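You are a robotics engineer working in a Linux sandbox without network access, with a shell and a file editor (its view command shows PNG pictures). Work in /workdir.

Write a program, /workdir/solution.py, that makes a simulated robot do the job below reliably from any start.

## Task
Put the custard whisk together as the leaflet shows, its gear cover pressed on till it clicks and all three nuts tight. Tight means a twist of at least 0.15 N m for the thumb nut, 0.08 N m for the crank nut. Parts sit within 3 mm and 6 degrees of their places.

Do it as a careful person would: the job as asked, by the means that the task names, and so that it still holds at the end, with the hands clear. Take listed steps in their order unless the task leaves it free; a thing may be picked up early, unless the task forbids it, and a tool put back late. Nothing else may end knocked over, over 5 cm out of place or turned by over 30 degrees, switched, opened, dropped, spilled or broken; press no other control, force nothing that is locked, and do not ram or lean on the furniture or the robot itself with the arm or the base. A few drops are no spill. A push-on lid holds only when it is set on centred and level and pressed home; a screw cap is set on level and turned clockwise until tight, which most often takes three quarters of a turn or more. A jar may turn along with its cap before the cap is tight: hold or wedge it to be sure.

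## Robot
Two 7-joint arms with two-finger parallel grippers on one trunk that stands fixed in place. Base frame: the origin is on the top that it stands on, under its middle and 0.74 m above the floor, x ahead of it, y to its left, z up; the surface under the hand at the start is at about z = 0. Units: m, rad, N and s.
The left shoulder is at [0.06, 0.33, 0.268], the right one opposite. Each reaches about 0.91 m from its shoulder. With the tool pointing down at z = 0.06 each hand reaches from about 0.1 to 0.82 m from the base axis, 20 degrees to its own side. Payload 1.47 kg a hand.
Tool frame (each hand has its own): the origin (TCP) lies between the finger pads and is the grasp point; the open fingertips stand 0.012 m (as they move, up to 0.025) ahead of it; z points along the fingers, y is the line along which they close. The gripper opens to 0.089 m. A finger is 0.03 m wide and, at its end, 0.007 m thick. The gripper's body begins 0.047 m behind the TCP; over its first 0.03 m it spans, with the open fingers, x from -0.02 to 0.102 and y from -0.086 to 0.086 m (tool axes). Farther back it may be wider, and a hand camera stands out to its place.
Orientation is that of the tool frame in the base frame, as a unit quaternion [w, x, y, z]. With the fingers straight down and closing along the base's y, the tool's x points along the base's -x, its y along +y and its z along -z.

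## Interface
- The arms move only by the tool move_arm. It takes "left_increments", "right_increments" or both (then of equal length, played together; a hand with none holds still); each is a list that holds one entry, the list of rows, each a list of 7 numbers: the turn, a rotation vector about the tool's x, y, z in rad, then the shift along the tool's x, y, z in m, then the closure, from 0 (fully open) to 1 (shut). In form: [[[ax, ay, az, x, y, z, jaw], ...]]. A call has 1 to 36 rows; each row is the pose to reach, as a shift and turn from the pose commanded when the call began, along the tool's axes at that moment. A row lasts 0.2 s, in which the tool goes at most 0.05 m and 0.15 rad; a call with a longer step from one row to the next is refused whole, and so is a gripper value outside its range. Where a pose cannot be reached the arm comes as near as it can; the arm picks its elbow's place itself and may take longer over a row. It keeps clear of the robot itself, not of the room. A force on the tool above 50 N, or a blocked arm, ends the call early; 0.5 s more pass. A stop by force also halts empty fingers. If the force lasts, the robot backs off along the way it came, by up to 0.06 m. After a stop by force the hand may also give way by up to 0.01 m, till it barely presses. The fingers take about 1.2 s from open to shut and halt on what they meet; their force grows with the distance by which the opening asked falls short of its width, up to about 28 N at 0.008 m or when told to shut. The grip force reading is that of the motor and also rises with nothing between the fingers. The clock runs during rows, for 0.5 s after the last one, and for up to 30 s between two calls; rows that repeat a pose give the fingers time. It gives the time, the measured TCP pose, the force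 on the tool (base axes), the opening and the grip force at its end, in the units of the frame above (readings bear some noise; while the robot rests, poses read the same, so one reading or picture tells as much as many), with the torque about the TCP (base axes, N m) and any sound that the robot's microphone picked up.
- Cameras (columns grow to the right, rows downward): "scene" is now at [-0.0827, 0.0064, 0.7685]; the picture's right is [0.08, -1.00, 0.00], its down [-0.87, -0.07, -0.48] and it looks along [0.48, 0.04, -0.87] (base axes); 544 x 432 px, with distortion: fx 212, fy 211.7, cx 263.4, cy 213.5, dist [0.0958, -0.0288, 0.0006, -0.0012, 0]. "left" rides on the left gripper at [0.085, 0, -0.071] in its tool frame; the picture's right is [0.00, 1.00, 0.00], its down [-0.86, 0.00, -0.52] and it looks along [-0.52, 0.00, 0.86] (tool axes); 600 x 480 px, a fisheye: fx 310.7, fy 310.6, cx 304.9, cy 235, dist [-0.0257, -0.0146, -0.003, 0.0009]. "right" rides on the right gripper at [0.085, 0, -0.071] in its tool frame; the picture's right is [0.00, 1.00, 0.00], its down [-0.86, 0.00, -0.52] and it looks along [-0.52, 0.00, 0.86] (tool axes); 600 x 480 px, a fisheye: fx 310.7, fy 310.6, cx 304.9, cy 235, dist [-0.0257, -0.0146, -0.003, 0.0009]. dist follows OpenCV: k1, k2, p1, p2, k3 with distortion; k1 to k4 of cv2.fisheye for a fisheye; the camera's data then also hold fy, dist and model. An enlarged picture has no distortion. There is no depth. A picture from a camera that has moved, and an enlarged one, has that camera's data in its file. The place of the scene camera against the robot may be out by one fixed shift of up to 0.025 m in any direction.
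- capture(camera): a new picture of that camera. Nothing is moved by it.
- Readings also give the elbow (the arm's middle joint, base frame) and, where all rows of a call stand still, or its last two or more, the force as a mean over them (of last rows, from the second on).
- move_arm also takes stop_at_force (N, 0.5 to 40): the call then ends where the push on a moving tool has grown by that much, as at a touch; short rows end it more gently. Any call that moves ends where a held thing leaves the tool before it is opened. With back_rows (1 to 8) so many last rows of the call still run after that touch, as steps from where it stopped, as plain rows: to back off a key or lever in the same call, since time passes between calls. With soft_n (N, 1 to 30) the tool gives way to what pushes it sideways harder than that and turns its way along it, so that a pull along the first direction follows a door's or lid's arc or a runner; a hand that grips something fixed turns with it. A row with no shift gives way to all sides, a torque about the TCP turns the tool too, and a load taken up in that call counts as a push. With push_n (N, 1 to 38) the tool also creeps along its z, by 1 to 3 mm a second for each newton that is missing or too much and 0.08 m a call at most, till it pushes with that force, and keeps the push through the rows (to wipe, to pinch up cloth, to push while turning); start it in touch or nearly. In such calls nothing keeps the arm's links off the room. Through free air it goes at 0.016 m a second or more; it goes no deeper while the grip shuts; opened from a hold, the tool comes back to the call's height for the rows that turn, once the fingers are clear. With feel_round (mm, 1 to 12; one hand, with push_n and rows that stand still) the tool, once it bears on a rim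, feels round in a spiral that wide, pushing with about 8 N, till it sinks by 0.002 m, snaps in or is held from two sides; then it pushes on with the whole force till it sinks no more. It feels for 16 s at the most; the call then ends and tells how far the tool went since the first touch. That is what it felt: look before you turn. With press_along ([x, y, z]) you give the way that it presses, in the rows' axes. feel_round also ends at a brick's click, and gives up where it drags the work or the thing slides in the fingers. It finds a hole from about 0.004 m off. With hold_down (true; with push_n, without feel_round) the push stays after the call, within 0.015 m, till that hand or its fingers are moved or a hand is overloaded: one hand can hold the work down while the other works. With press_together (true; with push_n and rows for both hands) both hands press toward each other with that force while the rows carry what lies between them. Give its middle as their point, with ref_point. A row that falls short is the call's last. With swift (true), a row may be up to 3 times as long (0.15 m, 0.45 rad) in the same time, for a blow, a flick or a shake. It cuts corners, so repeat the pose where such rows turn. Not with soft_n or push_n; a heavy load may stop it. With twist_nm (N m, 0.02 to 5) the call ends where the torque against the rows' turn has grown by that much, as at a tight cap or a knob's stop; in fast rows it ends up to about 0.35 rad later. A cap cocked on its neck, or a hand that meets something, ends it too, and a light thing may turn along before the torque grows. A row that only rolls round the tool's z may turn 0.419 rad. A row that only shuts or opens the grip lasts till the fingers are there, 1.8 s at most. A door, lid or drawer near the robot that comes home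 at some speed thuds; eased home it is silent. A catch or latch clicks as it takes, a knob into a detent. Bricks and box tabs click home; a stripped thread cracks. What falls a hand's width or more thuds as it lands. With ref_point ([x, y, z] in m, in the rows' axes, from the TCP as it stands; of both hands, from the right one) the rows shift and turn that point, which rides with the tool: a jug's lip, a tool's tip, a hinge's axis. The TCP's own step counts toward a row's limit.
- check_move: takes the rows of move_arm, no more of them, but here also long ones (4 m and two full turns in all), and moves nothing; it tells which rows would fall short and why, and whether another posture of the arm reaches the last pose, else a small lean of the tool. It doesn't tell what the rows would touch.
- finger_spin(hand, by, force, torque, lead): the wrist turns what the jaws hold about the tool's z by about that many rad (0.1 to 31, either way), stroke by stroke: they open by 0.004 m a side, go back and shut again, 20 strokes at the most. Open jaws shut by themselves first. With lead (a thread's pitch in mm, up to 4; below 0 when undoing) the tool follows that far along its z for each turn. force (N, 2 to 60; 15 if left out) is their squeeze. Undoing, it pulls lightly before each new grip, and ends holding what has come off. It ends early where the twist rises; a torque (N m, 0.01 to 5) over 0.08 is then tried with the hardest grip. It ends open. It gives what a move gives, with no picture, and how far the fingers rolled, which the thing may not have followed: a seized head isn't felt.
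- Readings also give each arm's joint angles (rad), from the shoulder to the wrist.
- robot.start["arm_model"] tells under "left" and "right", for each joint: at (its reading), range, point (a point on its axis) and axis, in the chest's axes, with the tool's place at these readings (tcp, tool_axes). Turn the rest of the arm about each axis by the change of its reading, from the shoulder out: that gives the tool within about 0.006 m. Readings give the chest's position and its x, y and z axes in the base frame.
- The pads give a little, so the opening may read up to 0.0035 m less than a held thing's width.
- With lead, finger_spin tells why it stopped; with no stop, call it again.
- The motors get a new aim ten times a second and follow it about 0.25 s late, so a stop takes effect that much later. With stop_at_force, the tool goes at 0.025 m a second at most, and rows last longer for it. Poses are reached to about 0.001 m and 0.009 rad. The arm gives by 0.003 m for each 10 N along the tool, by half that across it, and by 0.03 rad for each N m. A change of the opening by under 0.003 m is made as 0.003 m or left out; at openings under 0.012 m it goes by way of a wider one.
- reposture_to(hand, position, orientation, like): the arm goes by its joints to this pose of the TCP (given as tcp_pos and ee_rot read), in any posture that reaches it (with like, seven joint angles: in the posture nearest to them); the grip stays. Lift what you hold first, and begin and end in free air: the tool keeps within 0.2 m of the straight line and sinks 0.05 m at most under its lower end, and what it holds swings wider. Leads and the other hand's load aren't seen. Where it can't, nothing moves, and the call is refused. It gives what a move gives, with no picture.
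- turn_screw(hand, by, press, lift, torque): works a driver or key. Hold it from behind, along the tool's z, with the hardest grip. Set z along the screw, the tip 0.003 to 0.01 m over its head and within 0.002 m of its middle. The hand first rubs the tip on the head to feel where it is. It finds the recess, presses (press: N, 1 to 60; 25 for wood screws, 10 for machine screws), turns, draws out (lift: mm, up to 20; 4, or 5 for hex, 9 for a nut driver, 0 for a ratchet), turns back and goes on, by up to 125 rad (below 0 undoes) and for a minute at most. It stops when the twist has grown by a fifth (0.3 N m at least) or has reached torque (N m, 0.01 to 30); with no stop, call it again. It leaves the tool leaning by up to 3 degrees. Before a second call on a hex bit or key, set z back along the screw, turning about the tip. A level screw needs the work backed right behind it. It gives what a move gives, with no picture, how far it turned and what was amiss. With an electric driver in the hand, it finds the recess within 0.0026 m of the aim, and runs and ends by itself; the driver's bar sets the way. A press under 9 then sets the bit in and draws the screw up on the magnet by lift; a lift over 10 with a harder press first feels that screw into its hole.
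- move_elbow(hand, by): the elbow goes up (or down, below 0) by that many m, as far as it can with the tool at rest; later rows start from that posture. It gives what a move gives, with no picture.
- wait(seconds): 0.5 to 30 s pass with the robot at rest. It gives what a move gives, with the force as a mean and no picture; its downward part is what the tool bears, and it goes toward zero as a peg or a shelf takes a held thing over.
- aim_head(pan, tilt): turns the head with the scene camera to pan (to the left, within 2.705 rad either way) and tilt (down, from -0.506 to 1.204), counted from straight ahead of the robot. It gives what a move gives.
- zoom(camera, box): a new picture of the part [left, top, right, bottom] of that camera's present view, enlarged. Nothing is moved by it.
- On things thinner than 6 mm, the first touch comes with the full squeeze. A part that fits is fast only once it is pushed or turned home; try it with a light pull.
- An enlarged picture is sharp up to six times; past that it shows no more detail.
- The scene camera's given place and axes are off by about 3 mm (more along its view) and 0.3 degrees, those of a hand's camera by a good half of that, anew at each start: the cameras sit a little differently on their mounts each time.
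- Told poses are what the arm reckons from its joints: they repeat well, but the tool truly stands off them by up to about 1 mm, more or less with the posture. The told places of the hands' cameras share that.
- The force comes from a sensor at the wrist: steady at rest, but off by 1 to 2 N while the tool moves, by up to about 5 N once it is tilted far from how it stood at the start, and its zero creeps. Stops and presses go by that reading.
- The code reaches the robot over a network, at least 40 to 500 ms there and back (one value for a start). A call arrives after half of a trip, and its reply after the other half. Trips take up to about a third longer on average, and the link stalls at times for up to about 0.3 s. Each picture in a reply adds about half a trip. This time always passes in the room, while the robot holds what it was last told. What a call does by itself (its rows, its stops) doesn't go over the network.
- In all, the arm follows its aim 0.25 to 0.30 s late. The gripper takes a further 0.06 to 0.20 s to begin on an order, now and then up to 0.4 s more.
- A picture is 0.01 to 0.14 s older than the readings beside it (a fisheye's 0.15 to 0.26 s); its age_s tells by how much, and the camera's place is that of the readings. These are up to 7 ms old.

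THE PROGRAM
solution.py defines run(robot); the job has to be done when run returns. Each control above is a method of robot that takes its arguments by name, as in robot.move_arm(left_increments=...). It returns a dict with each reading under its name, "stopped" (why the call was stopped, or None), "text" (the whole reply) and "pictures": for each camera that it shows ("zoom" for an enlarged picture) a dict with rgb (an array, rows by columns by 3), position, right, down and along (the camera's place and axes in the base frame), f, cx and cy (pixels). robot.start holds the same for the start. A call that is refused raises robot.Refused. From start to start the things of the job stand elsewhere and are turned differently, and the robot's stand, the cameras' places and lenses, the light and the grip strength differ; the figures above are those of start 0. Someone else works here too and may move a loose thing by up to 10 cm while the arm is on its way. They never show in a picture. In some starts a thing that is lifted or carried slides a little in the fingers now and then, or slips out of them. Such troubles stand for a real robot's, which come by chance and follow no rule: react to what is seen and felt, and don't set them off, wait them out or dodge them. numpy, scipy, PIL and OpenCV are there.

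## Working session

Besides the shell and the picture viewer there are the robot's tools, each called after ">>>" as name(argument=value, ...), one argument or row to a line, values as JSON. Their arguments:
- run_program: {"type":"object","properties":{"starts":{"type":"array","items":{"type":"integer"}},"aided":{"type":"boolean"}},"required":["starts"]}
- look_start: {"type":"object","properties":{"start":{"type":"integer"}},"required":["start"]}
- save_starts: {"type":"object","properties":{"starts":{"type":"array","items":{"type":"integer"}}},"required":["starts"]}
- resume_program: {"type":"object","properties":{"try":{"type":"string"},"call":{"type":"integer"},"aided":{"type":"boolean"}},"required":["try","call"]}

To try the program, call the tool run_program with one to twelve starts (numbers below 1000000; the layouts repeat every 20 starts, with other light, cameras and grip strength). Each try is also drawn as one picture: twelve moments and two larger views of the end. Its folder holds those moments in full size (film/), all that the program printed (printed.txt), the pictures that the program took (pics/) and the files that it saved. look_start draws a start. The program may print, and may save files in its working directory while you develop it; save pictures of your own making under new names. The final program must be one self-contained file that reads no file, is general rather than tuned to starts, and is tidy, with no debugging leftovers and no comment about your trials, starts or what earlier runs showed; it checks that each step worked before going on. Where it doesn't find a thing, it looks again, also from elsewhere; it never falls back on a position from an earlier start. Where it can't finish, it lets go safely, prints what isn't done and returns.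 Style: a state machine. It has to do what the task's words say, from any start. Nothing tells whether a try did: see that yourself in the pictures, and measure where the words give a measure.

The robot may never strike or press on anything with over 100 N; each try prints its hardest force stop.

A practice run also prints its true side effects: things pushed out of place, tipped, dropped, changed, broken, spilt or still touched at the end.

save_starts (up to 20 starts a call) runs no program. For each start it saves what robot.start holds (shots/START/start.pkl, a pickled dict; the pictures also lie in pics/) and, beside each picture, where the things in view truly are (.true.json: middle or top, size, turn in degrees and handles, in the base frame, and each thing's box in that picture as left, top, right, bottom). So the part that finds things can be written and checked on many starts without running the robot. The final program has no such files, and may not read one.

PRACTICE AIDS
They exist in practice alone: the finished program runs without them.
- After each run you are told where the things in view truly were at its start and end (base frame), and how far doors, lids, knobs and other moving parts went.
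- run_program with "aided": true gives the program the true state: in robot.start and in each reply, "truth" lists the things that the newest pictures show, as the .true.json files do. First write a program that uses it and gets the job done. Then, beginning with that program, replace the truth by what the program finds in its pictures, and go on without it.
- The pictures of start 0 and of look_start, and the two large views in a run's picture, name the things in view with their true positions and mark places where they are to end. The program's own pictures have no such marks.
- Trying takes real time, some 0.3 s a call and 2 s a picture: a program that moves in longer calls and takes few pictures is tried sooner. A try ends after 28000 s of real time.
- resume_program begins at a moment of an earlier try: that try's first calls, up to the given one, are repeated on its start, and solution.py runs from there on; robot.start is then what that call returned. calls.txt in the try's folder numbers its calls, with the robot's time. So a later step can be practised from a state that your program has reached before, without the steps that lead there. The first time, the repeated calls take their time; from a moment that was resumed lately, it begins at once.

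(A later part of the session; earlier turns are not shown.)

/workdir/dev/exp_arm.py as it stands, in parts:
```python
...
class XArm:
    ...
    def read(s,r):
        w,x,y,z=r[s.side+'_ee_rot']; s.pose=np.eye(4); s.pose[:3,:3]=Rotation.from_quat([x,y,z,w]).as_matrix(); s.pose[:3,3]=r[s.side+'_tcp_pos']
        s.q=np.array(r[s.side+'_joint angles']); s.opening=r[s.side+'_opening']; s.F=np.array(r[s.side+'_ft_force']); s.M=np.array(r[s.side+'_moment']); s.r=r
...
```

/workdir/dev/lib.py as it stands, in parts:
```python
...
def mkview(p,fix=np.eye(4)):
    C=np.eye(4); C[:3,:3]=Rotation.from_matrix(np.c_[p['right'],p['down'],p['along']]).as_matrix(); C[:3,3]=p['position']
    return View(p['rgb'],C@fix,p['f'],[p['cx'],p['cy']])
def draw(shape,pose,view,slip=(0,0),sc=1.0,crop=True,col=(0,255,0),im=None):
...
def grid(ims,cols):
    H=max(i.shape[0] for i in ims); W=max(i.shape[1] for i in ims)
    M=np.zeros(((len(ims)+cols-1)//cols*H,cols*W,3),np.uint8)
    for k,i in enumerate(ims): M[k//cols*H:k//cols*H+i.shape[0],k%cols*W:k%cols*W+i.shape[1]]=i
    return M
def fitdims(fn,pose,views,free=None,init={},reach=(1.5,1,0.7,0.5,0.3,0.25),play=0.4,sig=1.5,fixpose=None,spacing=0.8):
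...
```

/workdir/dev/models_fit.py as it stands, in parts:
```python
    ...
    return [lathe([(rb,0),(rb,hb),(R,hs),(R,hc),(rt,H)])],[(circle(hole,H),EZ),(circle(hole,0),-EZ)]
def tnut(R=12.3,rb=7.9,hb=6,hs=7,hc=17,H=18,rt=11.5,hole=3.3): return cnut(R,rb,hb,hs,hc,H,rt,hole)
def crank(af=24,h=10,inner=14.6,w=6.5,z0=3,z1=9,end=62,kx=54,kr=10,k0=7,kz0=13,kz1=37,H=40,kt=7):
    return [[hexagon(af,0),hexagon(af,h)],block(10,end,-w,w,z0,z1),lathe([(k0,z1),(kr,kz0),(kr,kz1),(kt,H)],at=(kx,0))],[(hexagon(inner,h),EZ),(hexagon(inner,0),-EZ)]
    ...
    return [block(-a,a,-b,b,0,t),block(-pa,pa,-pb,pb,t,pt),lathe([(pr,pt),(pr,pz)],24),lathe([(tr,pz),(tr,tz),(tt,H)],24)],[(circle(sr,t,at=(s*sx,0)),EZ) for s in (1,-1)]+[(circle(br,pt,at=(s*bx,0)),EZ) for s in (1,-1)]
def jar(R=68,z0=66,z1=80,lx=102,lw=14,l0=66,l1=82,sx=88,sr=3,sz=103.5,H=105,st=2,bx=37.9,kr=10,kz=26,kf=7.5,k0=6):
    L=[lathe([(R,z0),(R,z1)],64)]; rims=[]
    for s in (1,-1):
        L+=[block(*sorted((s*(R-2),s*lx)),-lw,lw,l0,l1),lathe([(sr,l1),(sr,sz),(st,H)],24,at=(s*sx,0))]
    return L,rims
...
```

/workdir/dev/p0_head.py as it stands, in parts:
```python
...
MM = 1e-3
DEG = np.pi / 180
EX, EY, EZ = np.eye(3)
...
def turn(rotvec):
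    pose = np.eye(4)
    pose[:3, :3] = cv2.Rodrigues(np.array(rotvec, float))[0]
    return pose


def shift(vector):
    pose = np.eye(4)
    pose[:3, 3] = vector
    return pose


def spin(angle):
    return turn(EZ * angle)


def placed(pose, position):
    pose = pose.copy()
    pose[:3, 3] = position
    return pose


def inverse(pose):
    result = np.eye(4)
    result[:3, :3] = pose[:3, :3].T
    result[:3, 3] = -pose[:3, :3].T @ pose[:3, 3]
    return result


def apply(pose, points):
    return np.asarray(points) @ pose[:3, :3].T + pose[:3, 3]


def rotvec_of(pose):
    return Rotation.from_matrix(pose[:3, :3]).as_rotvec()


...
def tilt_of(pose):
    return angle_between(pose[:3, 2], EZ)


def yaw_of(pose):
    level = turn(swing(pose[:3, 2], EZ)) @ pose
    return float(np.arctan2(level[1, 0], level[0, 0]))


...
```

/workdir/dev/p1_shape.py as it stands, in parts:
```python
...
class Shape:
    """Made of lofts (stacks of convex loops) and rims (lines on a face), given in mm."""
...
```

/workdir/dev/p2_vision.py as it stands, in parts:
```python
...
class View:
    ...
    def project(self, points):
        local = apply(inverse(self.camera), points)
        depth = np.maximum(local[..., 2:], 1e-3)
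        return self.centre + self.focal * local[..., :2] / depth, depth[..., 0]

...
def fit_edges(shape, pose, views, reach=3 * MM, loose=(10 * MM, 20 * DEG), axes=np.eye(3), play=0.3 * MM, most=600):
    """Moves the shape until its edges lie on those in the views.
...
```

View /workdir/v/a.png

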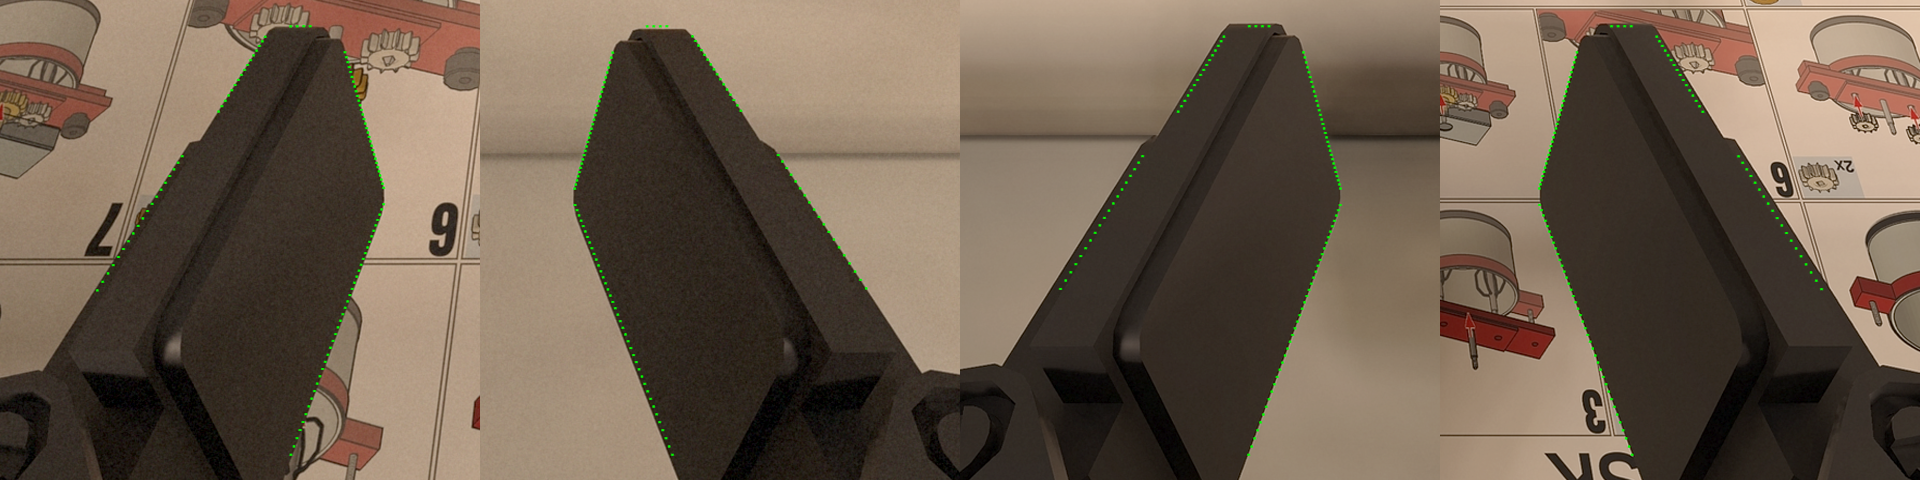

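```bash
cd /workdir; cat > /tmp/g.py <<'EOF'
exec(open('/workdir/dev/lib.py').read()); exec(open('/workdir/dev/models_fit.py').read())
L=pickle.load(open('/workdir/runs/004_start0/log.pkl','rb')); L5=pickle.load(open('/workdir/runs/005_start0/log.pkl','rb'))
def fixfor(e):
    # e: displacement (tool frame, mm) of things as seen by the told camera
    a=np.radians(31.14); C=np.c_[[0,1,0],[-np.cos(a),0,-np.sin(a)],[-np.sin(a),0,np.cos(a)]]
    return shift(-C.T@np.array(e)*MM)
FR=fixfor([-3.3,0.4,1.3]); FL=fixfor([-2,0.5,-1])
def pose0(c,yaw,tilt=(0,0),mid=(0,0,0)): return shift(c)@turn([tilt[0]*DEG,tilt[1]*DEG,0])@spin(yaw*DEG)@shift(-np.array(mid)*MM)
jobs={'sg':(sg,L,range(6,12),FR,pose0([0.271,-0.207,0.016],109,mid=(0,0,6))),
'lg':(lg,L,range(12,18),FR,pose0([0.286,-0.401,0.023],-80,(12.6,3.1),(0,0,17.5))),
'cover':(cover,L,range(18,24),FR,pose0([0.4,-0.224,0.023],12,mid=(0,0,12.5))),
'cnut':(cnut,L,range(24,27),FR,pose0([0.48,-0.315,0.008],0,(180,0),(0,0,8))),
'crank':(crank,L,range(27,30),FR,pose0([0.138,-0.163,0.027],-131,(9,-8),(25,0,20))),
'tnut':(tnut,L5,range(0,3),FL,pose0([0.39,0.425,0.019],0,mid=(0,0,9))),
'blie':(beater,L5,range(3,6),FL,shift([0.323,0.432,0.025])@spin(75*DEG)@turn(EY*92*DEG)@spin(0*DEG)@shift([0,0,-0.051])),
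'bstand':(beater,L5,range(6,10),FL,pose0([0.268,0.34,0.061],90,mid=(0,0,51))),
'bridge':(bridge,L5,(10,13,14,15,16),FL,pose0([0.472,0.322,0.039],-4,(0.3,4),(0,0,31))),
'jar':(jar,L5,range(17,24),FL,pose0([0.262,0.065,0],-32)),
'sockets':(sockets,L5,(17,18,20,21,24),FL,pose0([0.262,0.065,0],-32))}
if __name__=='__main__':
  ims=[]; res=pickle.load(open('/tmp/res.pkl','rb')) if len(sys.argv)>1 and __import__('os').path.exists('/tmp/res.pkl') else {}
  for name in sys.argv[1:]:
    fn,LL,ids,F,T=jobs[name]; V=[mkview(LL[i][3],F) for i in ids]
    S=Shape(*fn()); f=fit_edges(S,T,V,2.5*MM,play=0.6*MM)
    D,T2,sl,S2=fitdims(fn,f.pose,V,sig=0.7 if name in('sg','lg') else 1.5)
    print(name,np.round(f.scores,2),apply(T2,S2.middle)*1000,T2[2,3]*1000,round(tilt_of(T2)/DEG,2),round(yaw_of(T2)/DEG,1)); print('  ',{k:round(float(v),2) for k,v in D.items()}); print('   slips',(sl*1000).round(2).tolist())
    res[name]=(D,T2,sl)
    ims+=[draw(S2,T2,V[k],sl[k],sc=1.25) for k in np.linspace(0,len(V)-1,3).astype(int)]
  pickle.dump(res,open('/tmp/res.pkl','wb')); cv2.imwrite('/workdir/v/a.png',grid(ims,3))
EOF
time python3 /tmp/g.py sg lg crank
```

```text
sg [0.46 0.51 0.44 0.44 0.48 0.46] [ 270.88 -206.91   16.71] 10.666978300767372 0.09 109.4
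   {'root': 12.1, 'tip': 17.2, 'h': 12.08, 'w': 1.67, 'wt': 0.64, 'knee': 14.71, 'ch': 2.01, 'top': 0.37, 'sq': 4.34}
   slips [[-0.61, 0.13], [-0.29, 0.06], [0.41, -0.01], [-0.02, -0.04], [-0.01, 0.07], [0.16, -0.05]]
lg [0.43 0.47 0.5  0.46 0.46 0.51] [ 285.71 -400.73   23.  ] 5.85832676554548 13.15 -79.6
   {'root': 19.59, 'tip': 24.7, 'h': 12.11, 'w': 1.63, 'wt': 0.64, 'knee': 22.21, 'ch': 2.02, 'top': 0.36, 'hub': 10.07, 'hz': 23.14, 'af': 14.11, 'H': 35.2, 'cz': 33.64, 'caf': 11.86, 'hole': 6.01}
   slips [[-0.04, -0.08], [0.52, 0.51], [0.42, -0.27], [0.0, -0.31], [0.13, -0.01], [0.27, -0.04]]
crank [0.43 0.26 0.21] [ 137.61 -162.17   27.52] 12.093221893884015 11.56 -131.5
   {'af': 24.33, 'h': 12.09, 'inner': 14.75, 'w': 6.35, 'z0': -0.12, 'z1': 7.95, 'end': 62.18, 'kx': 54.07, 'kr': 10.46, 'k0': 6.73, 'kz0': 12.09, 'kz1': 36.08, 'H': 40.14, 'kt': 6.98}
   slips [[-0.19, 0.09], [0.0, -0.06], [0.18, -0.27]]
real	0m21.231s
user	0m28.753s
sys	0m0.471s
```

View /workdir/v/a.png

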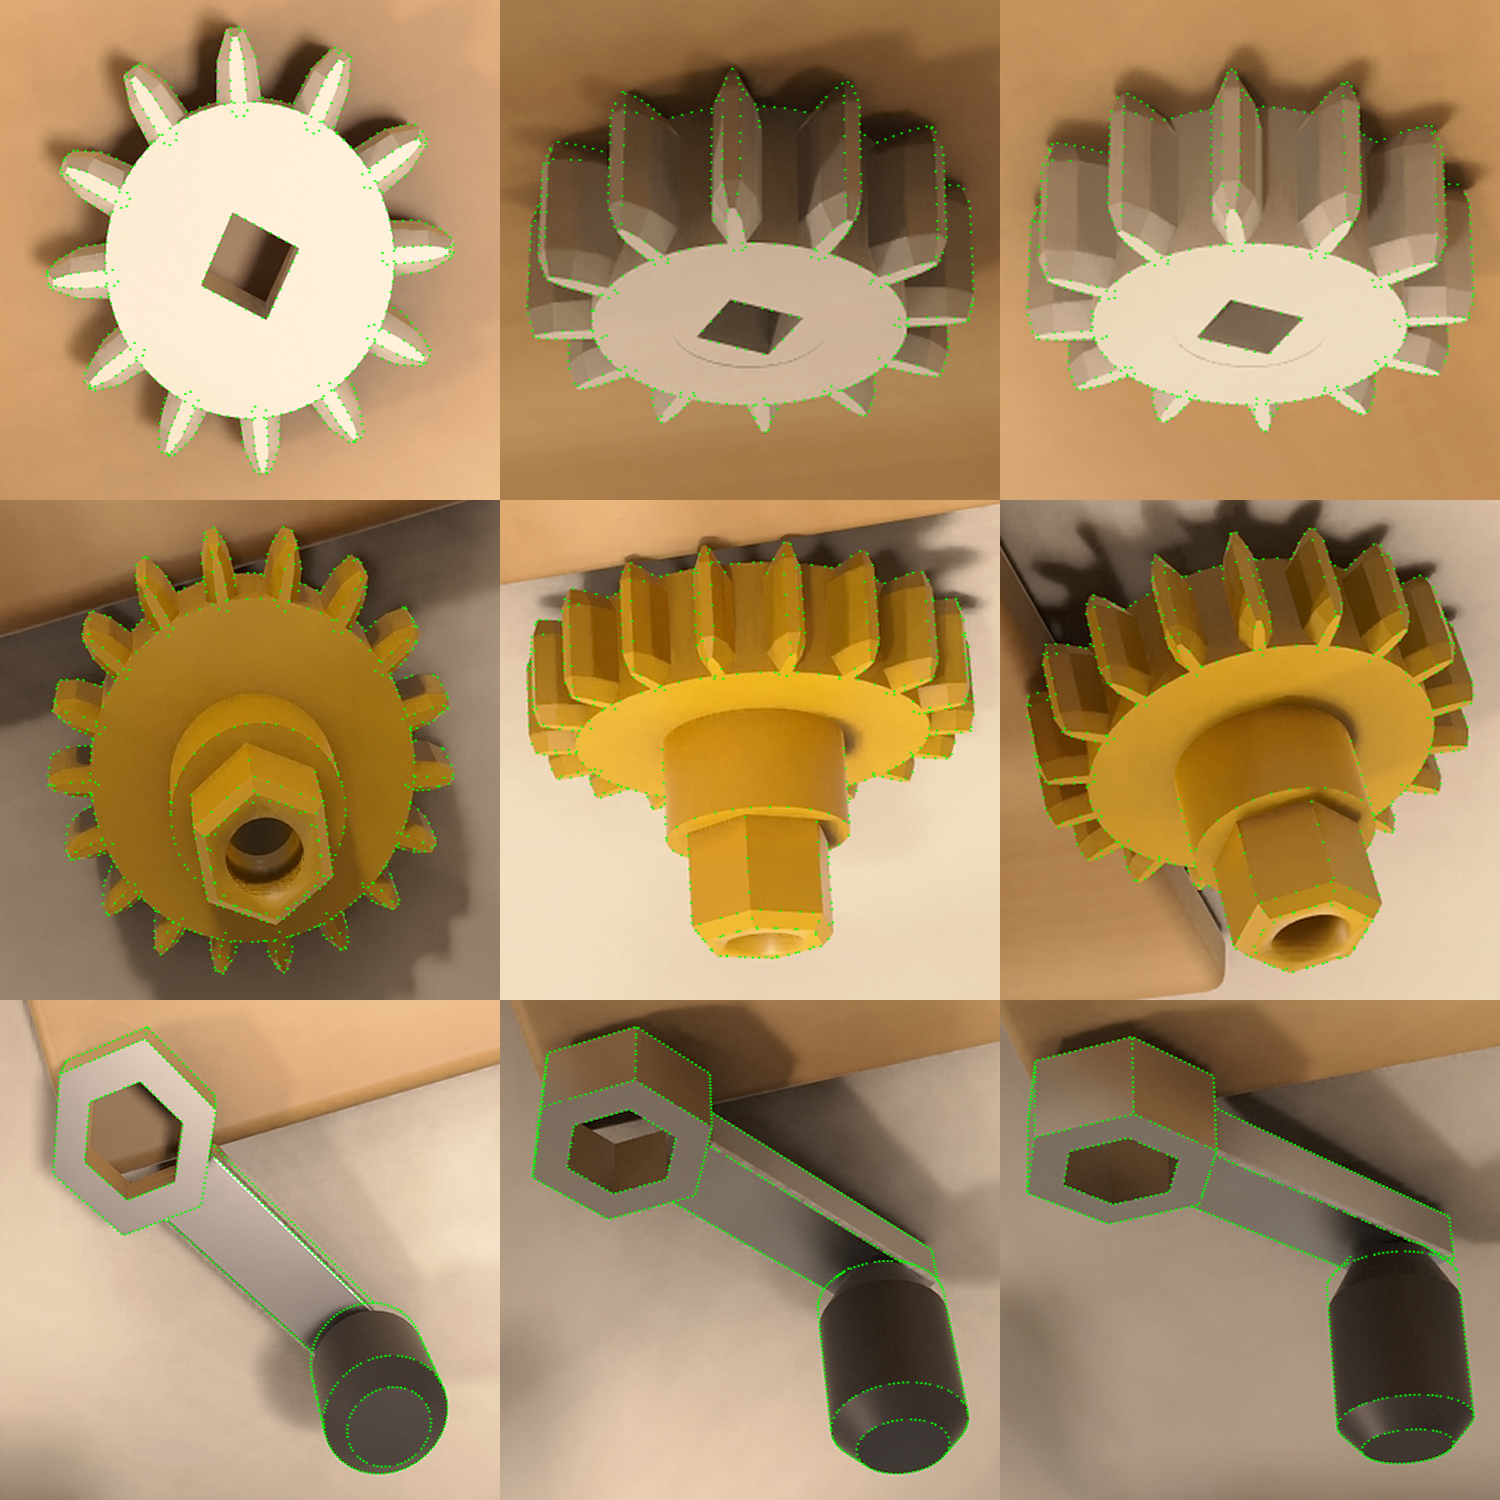

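```bash
cd /workdir; sed -i 's/def crank(af=24,h=10,inner=14.6,w=6.5,z0=3,z1=9,end=62,kx=54,kr=10,k0=7,kz0=13,kz1=37/def crank(af=24.2,h=12,inner=14.6,w=6.3,z0=0,z1=8,end=62,kx=54,kr=10.4,k0=6,kz0=14,kz1=36/' dev/models_fit.py; python3 /tmp/g.py crank cover cnut tnut; cp v/a.png v/b.png;  python3 /tmp/g.py blie bstand bridge jar sockets; python3 -c "
import cv2
for f in 'ab':
    im=cv2.imread(f'/workdir/v/{f}.png'); im=im[500:] if f=='b' else im
    cv2.imwrite(f'/workdir/v/{f}.png',cv2.resize(im,None,fx=0.75,fy=0.75,interpolation=cv2.INTER_AREA))"
```

```text
crank [0.6  0.69 0.69] [ 137.6  -162.17   27.49] 12.089869200221056 11.56 -131.5
   {'af': 24.34, 'h': 12.08, 'inner': 14.75, 'w': 6.34, 'z0': -0.15, 'z1': 7.93, 'end': 62.05, 'kx': 54.08, 'kr': 10.47, 'k0': 5.76, 'kz0': 15.94, 'kz1': 36.06, 'H': 40.12, 'kt': 6.98}
   slips [[-0.18, 0.08], [-0.0, -0.06], [0.18, -0.26]]
cover [0.75 0.63 0.61 0.71 0.68 0.63] [ 400.03 -224.56   22.69] 10.243924621607244 0.19 11.6
   {'a': 59.19, 'b': 29.03, 'H': 24.9, 'hole': 10.62}
   slips [[-0.54, -0.04], [0.06, 0.31], [0.23, 0.36], [0.01, -0.14], [0.06, -0.09], [-0.02, -0.11]]
cnut [0.53 0.5  0.56] [ 480.19 -315.43    8.61] 16.610774013835698 179.65 -24.7
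   {'R': 11.35, 'rb': 7.98, 'hb': 4.99, 'hs': 5.94, 'hc': 15.34, 'H': 16.0, 'rt': 10.3, 'hole': 3.38}
   slips [[-0.12, -0.06], [0.13, -0.4], [-0.01, 0.07]]
tnut [0.34 0.39 0.51] [390.76 422.8   20.71] 11.653052087004477 1.47 -5.3
   {'R': 12.34, 'rb': 7.7, 'hb': 6.0, 'hs': 5.88, 'hc': 18.03, 'H': 18.12, 'rt': 11.5, 'hole': 3.32}
   slips [[-0.69, 0.13], [0.46, 0.02], [0.23, -0.55]]
blie [0.3  0.34 0.36] [325.18 431.01  26.8 ] 28.177917918948083 91.55 74.0
   {'r': 3.98, 'r0': 2.9, 'z0': 0.35, 'zs': 85.45, 'sq': 3.92, 'zt': 97.78, 'H': 101.9, 'st': 1.63, 'a0': 23.93, 'a1': 61.6, 'r1': 11.16, 'b0': 24.79, 'b1': 58.42, 'r2': 17.11, 'c0': 34.37, 'c1': 49.4, 'wr': 1.29}
   slips [[-0.11, 0.0], [-0.02, 0.15], [0.13, -0.24]]
bstand [0.37 0.29 0.29 0.25] [269.89 338.84  62.38] 11.80215064386245 0.13 90.2
   {'r': 3.93, 'r0': 3.17, 'z0': 1.0, 'zs': 84.55, 'sq': 3.94, 'zt': 97.08, 'H': 101.15, 'st': 1.63, 'a0': 23.94, 'a1': 62.32, 'r1': 12.44, 'b0': 24.9, 'b1': 59.08, 'r2': 16.85, 'c0': 34.68, 'c1': 49.26, 'wr': 0.71}
   slips [[-0.09, -0.04], [-0.18, 0.07], [0.07, -0.07], [0.2, 0.0]]
bridge [0.66 0.68 0.53 0.51 0.41] [473.41 321.29  39.66] 8.53508306819837 4.22 -3.6
   {'a': 105.3, 'b': 29.02, 't': 9.75, 'pa': 55.35, 'pb': 25.98, 'pt': 13.72, 'sx': 88.28, 'sr': 3.18, 'bx': 37.4, 'br': 4.17, 'pr': 4.01, 'pz': 48.32, 'tr': 2.97, 'tz': 60.91, 'H': 62.41, 'tt': 2.01}
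   slips [[0.36, -1.32], [-0.66, -1.28], [0.2, -0.09], [0.26, -0.26], [0.56, 0.09]]
jar [0.63 0.45 0.43 0.45 0.46 0.37 0.27] [262.6   64.32  85.38] 0.4037504213528217 0.18 -31.9
   {'R': 68.49, 'z0': 65.02, 'z1': 81.38, 'lx': 101.85, 'lw': 13.75, 'l0': 66.51, 'l1': 81.3, 'sx': 88.61, 'sr': 2.98, 'sz': 103.37, 'H': 104.93, 'st': 1.98, 'bx': 37.9, 'kr': 10.0, 'kz': 26.0, 'kf': 7.5, 'k0': 6.0}
   slips [[-0.12, -0.08], [0.67, -0.54], [0.93, 0.18], [0.16, 0.43], [0.22, -0.12], [0.54, 0.54], [0.48, 0.36]]
sockets [0.63 0.58 0.69 0.5  0.8 ] [262.64  63.76  20.05] 4.045209981667954 0.05 -31.8
   {'bx': 37.67, 'kr': 9.86, 'kz': 24.87, 'kf': 7.33, 'k0': 7.13, 'hole': 4.3}
   slips [[0.07, -0.78], [1.08, -0.26], [-0.4, -0.21], [-0.13, 0.06], [-0.01, -0.26]]
```

View /workdir/v/b.png

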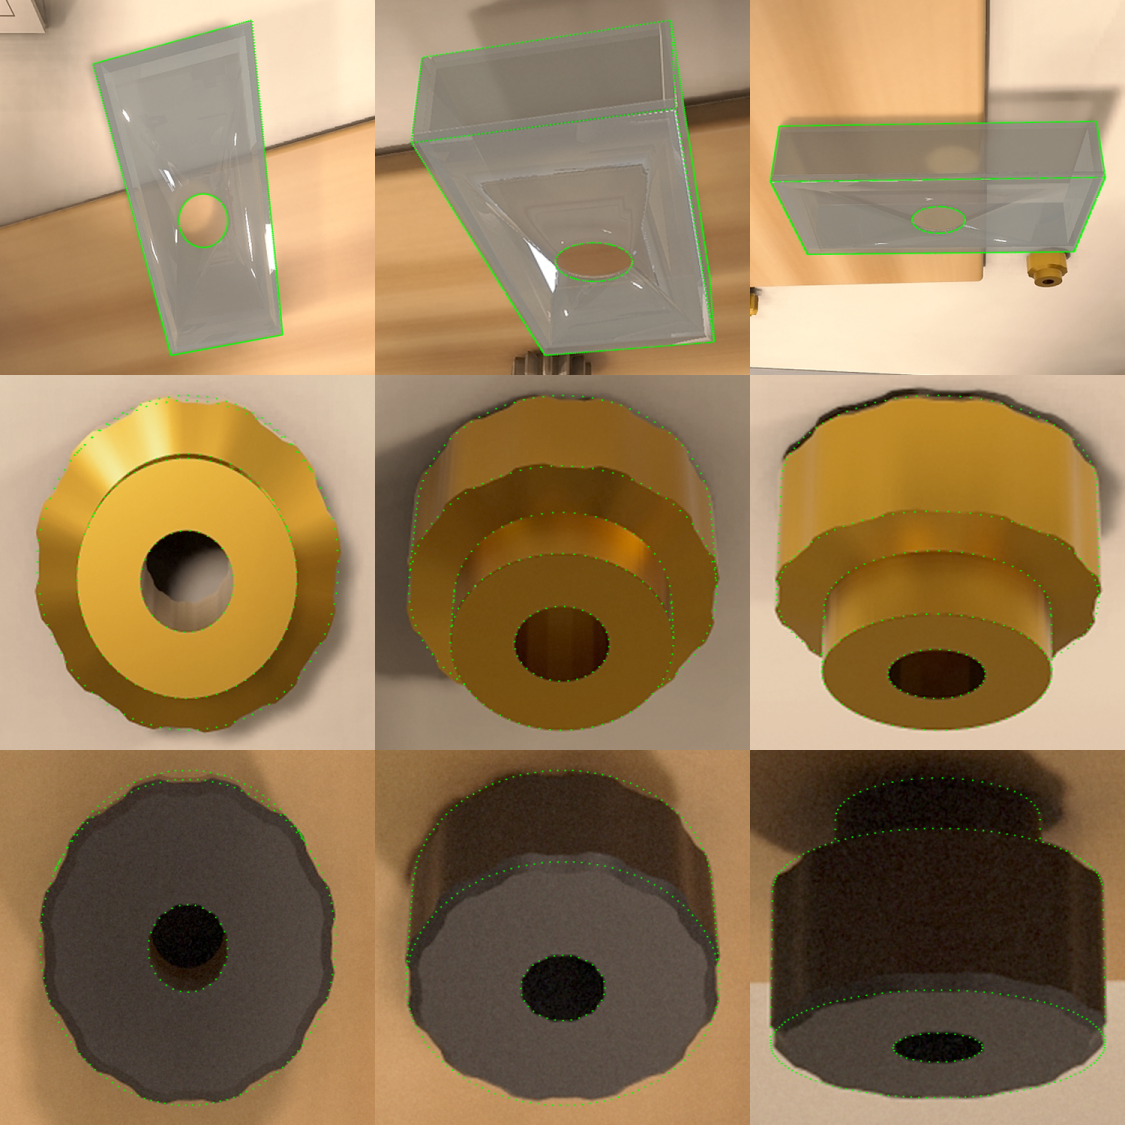

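View /workdir/v/a.png

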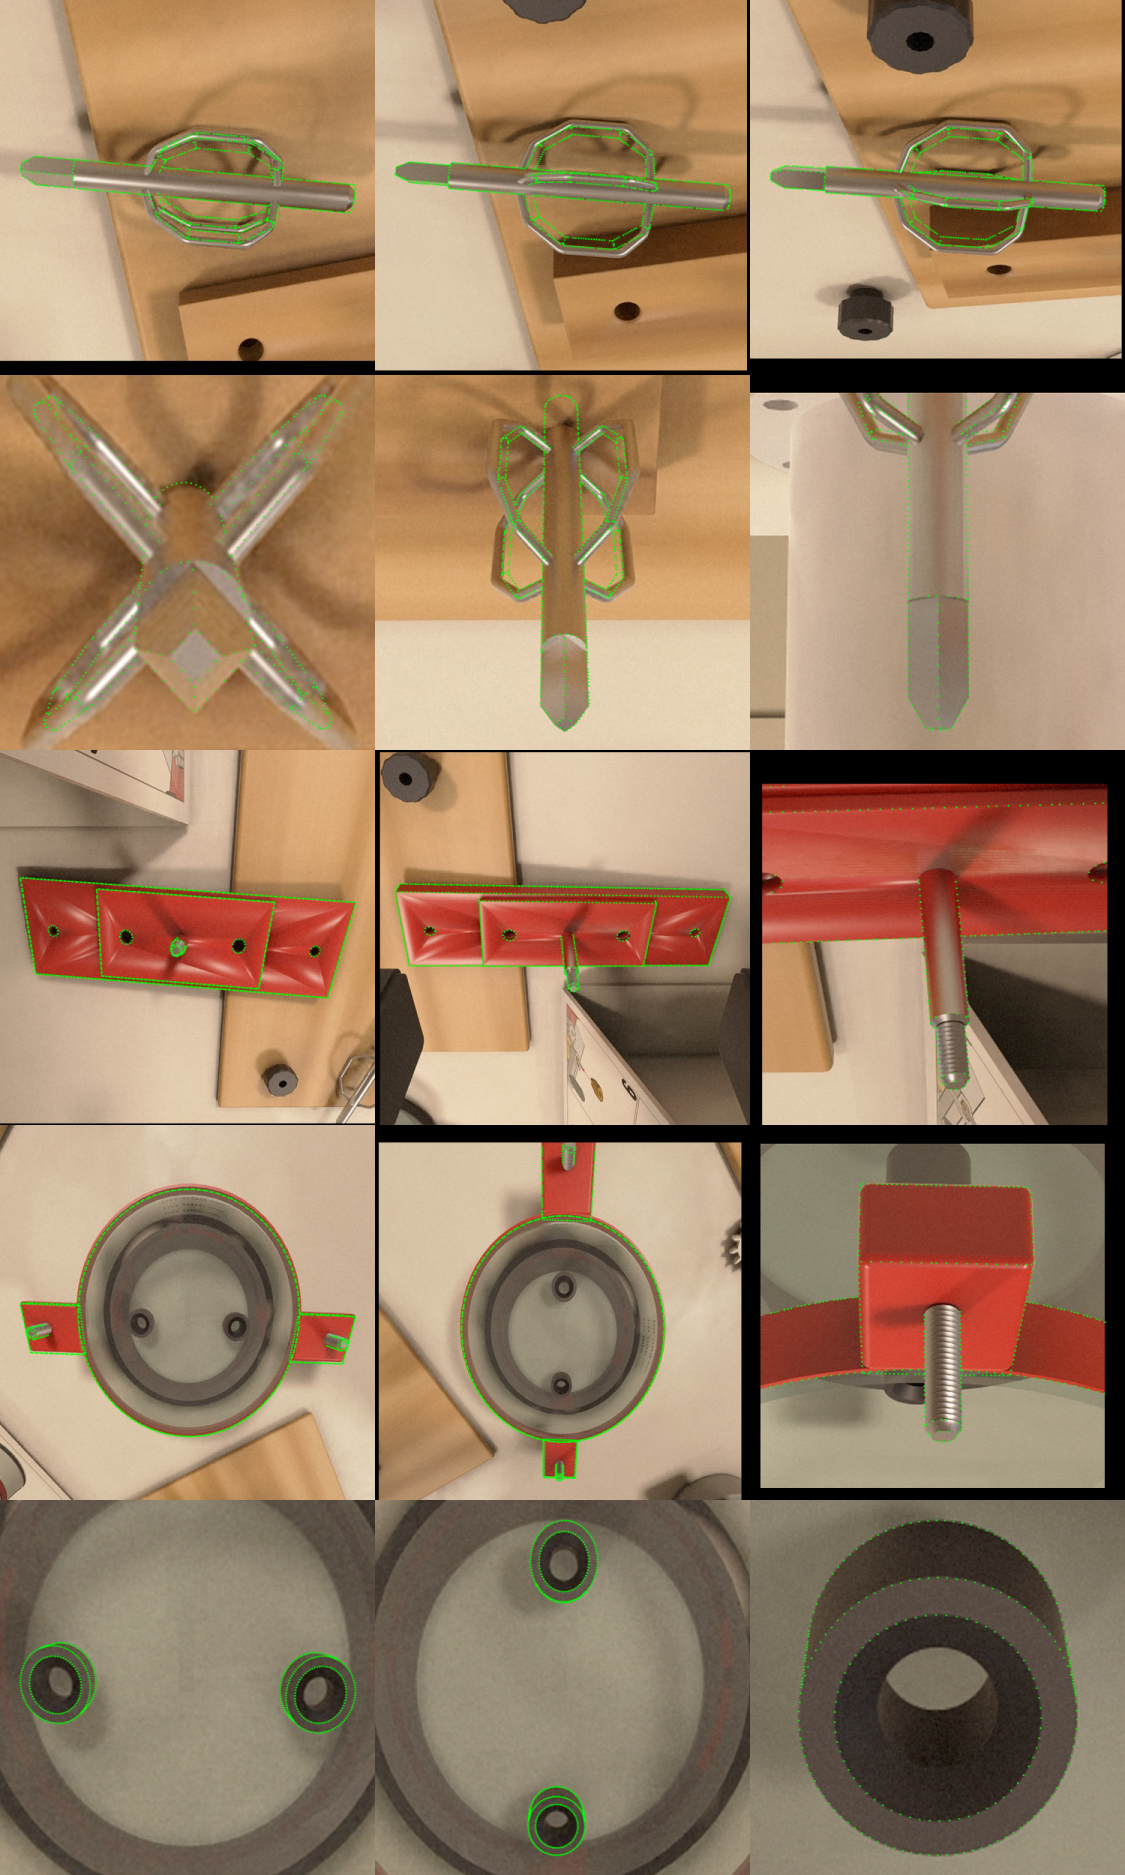

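```bash
cd /workdir; sed -i 's/def beater(.*/def beater(r=3.95,r0=3,z0=1.2,zs=85.5,sq=3.93,zt=97.8,H=102,st=1.63,a0=23.5,a1=62,r1=13.5,b0=25.5,b1=59.5,r2=19.5,c0=35,c1=50,wr=1.2):/; s/def bridge(.*/def bridge(a=105,b=29,t=10,pa=55.3,pb=26,pt=14,sx=88,sr=3.2,bx=37.5,br=4.2,pr=4,pz=48.3,tr=3,tz=60.7,H=62.2,tt=2):/; s/def tnut(R=12.3,rb=7.9,hb=6,hs=7,hc=17,H=18,rt=11.5/def tnut(R=12.3,rb=7.9,hb=5.5,hs=6.3,hc=17.2,H=18,rt=11.6/; s/def jar(R=68,z0=66,z1=80,lx=102,lw=14,l0=66,l1=82/def jar(R=68,z0=65,z1=81,lx=101.7,lw=13.8,l0=66.5,l1=81.3/' dev/models_fit.py
python3 /tmp/g.py blie bstand tnut bridge jar; cat > /tmp/h.py <<'EOF'
import sys; sys.argv=sys.argv[:1]
src=open('/tmp/g.py').read(); exec(src[:src.index("if __name__")])
from scipy.optimize import least_squares
res=pickle.load(open('/tmp/res.pkl','rb'))
truth={'sg':[271,-207,16],'lg':[286,-401,23],'cover':[400,-224,22.5],'cnut':[480,-315,8],'crank':[138,-163,27],'tnut':[390,425,19],'blie':[323,432,25],'bstand':[268,340,61],'bridge':[472,322,39],'jar':[262,65,85]}
for side,names in (('R',['sg','lg','cover','cnut','crank']),('L',['tnut','blie','bstand','bridge','jar'])):
    obs=[]
    for j,n in enumerate(names):
        fn,LL,ids,F,T=jobs[n]; D,T2,sl=res[n]; S=Shape(*fn(**D),spacing=30); c=apply(T2,S.middle)
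        for k,i in enumerate(ids):
            v=mkview(LL[i][3],F); px,d=v.project(c); px=px+sl[k]*v.focal/d
            obs.append((j,(px-v.centre)/v.focal,mkview(LL[i][3]).camera,LL[i][2],c))
    rel=[inverse(o[3])@o[2] for o in obs]; M=rel[0].copy(); M[:3,3]=np.mean([r[:3,3] for r in rel],0); M[:3,:3]=Rotation.from_matrix([r[:3,:3] for r in rel]).mean().as_matrix()
    print(side,'mount',M[:3,3]*1000,'rot std',np.std([rotvec_of(r@M.T)/DEG for r in rel],0),'pos std',np.std([r[:3,3]*1000 for r in rel],0))
    for mode in ('cam','tcp','tcp pos+cam rot'):
        def f(x):
            out=[]
            for j,u,C,T,c in obs:
                if mode=='tcp': C=T@M
                if mode=='tcp pos+cam rot': C=placed(C@inverse(M),T[:3,3])@M
                l=apply(inverse(C@shift(x[:3]*MM)@turn(x[3:6]*DEG)),x[6+3*j:9+3*j]*MM); out+=list((l[:2]-u*l[2])*1000)
            return np.r_[out,x[3:6]/0.5*0.3]
        s=least_squares(f,np.r_[np.zeros(6),np.ravel([truth[n] for n in names])])
        X=shift(s.x[:3]*MM)@turn(s.x[3:6]*DEG); tip=np.array([0,0,0.01]); 
        print('  ',mode,'rms',np.sqrt((s.fun**2).mean()).round(2),'tipdisp',(apply(M@inverse(X)@inverse(M),tip)-tip)*1000,s.x[3:6],(s.x[6:].reshape(-1,3)-[truth[n] for n in names]).round(1).tolist())
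EOF
python3 /tmp/h.py
```

```text
blie [0.26 0.42 0.52] [325.14 430.95  26.83] 28.203113093061262 91.54 75.8
   {'r': 3.98, 'r0': 2.46, 'z0': 0.49, 'zs': 85.6, 'sq': 3.92, 'zt': 97.98, 'H': 102.01, 'st': 1.62, 'a0': 24.15, 'a1': 62.96, 'r1': 12.51, 'b0': 24.97, 'b1': 60.8, 'r2': 19.51, 'c0': 32.13, 'c1': 49.72, 'wr': 1.25}
   slips [[-0.18, -0.08], [0.01, 0.14], [0.17, -0.32]]
bstand [0.3  0.42 0.44 0.34] [269.87 338.8   62.  ] 10.951763757176833 0.16 90.2
   {'r': 3.93, 'r0': 3.48, 'z0': 1.54, 'zs': 85.48, 'sq': 3.94, 'zt': 98.03, 'H': 102.09, 'st': 1.63, 'a0': 23.83, 'a1': 64.85, 'r1': 13.62, 'b0': 25.51, 'b1': 58.83, 'r2': 19.5, 'c0': 32.43, 'c1': 50.14, 'wr': 1.25}
   slips [[0.05, -0.01], [-0.2, 0.0], [0.01, -0.22], [0.14, -0.08]]
tnut [0.34 0.43 0.5 ] [390.76 422.84  20.66] 11.607727254656027 1.33 -5.0
   {'R': 12.35, 'rb': 7.7, 'hb': 5.5, 'hs': 5.92, 'hc': 17.7, 'H': 18.11, 'rt': 12.04, 'hole': 3.31}
   slips [[-0.69, 0.11], [0.46, 0.0], [0.24, -0.53]]
bridge [0.76 0.75 0.7  0.69 0.48] [473.41 321.3   39.67] 8.534269563902756 4.22 -3.6
   {'a': 105.3, 'b': 29.01, 't': 9.76, 'pa': 55.35, 'pb': 25.98, 'pt': 13.73, 'sx': 88.27, 'sr': 3.18, 'bx': 37.39, 'br': 4.16, 'pr': 4.01, 'pz': 48.34, 'tr': 2.97, 'tz': 60.93, 'H': 62.44, 'tt': 1.97}
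   slips [[0.37, -1.32], [-0.66, -1.28], [0.2, -0.1], [0.26, -0.27], [0.56, 0.08]]
jar [0.57 0.49 0.53 0.59 0.51 0.52 0.56] [262.49  63.94  86.51] 1.459773325912957 0.12 -31.8
   {'R': 69.15, 'z0': 65.51, 'z1': 81.67, 'lx': 101.82, 'lw': 13.72, 'l0': 66.39, 'l1': 81.14, 'sx': 88.31, 'sr': 2.99, 'sz': 102.99, 'H': 104.59, 'st': 1.99, 'bx': 37.9, 'kr': 10.0, 'kz': 26.0, 'kf': 7.5, 'k0': 6.0}
   slips [[-0.05, -0.97], [0.95, -0.58], [1.25, -0.66], [-0.27, -0.7], [0.03, -0.4], [0.04, -0.45], [0.17, -0.35]]
R mount [ 84.94  -0.07 -71.23] rot std [0.06 0.06 0.04] pos std [0.24 0.15 0.32]
   cam rms 0.15 tipdisp [-3.55  0.1   1.01] [-0.18 -0.31  0.04] [[-0.1, 0.2, 0.6], [-0.0, 0.2, -0.0], [-0.1, -0.3, 0.4], [-0.1, -0.4, 0.5], [-0.5, 0.9, 0.0]]
   tcp rms 0.13 tipdisp [-3.33  0.23  0.05] [-0.06 -0.09  0.02] [[-0.1, -0.1, -0.2], [0.2, 0.1, -0.8], [0.0, -0.8, -0.5], [0.1, -0.6, -0.5], [-0.5, 0.6, -0.8]]
   tcp pos+cam rot rms 0.11 tipdisp [-3.43  0.2   0.47] [-0.11 -0.15  0.03] [[-0.1, 0.0, 0.1], [0.1, 0.1, -0.6], [-0.0, -0.7, -0.1], [0.1, -0.5, -0.2], [-0.5, 0.8, -0.6]]
L mount [ 85.27  -0.12 -71.31] rot std [0.06 0.04 0.05] pos std [0.58 0.76 0.31]
   cam rms 0.17 tipdisp [-0.98  0.07 -0.68] [-0.1  -0.4   0.11] [[0.9, -0.9, 1.9], [1.0, -0.6, 2.3], [0.8, -1.1, 1.8], [1.1, -0.8, 2.1], [0.2, -0.5, 2.2]]
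   tcp rms 0.15 tipdisp [-0.49  0.48 -1.45] [ 0.05 -0.13  0.2 ] [[-0.2, -0.6, 0.8], [-0.3, -0.5, 1.1], [-0.4, -0.8, 0.6], [0.3, -0.6, 1.3], [-0.9, -0.3, 1.3]]
   tcp pos+cam rot rms 0.12 tipdisp [-0.45  0.12 -1.2 ] [ 0.07 -0.32  0.17] [[-0.2, -0.4, 0.9], [-0.1, -0.3, 1.4], [-0.4, -0.8, 0.7], [0.2, -0.6, 1.2], [-0.8, -0.2, 1.5]]
```

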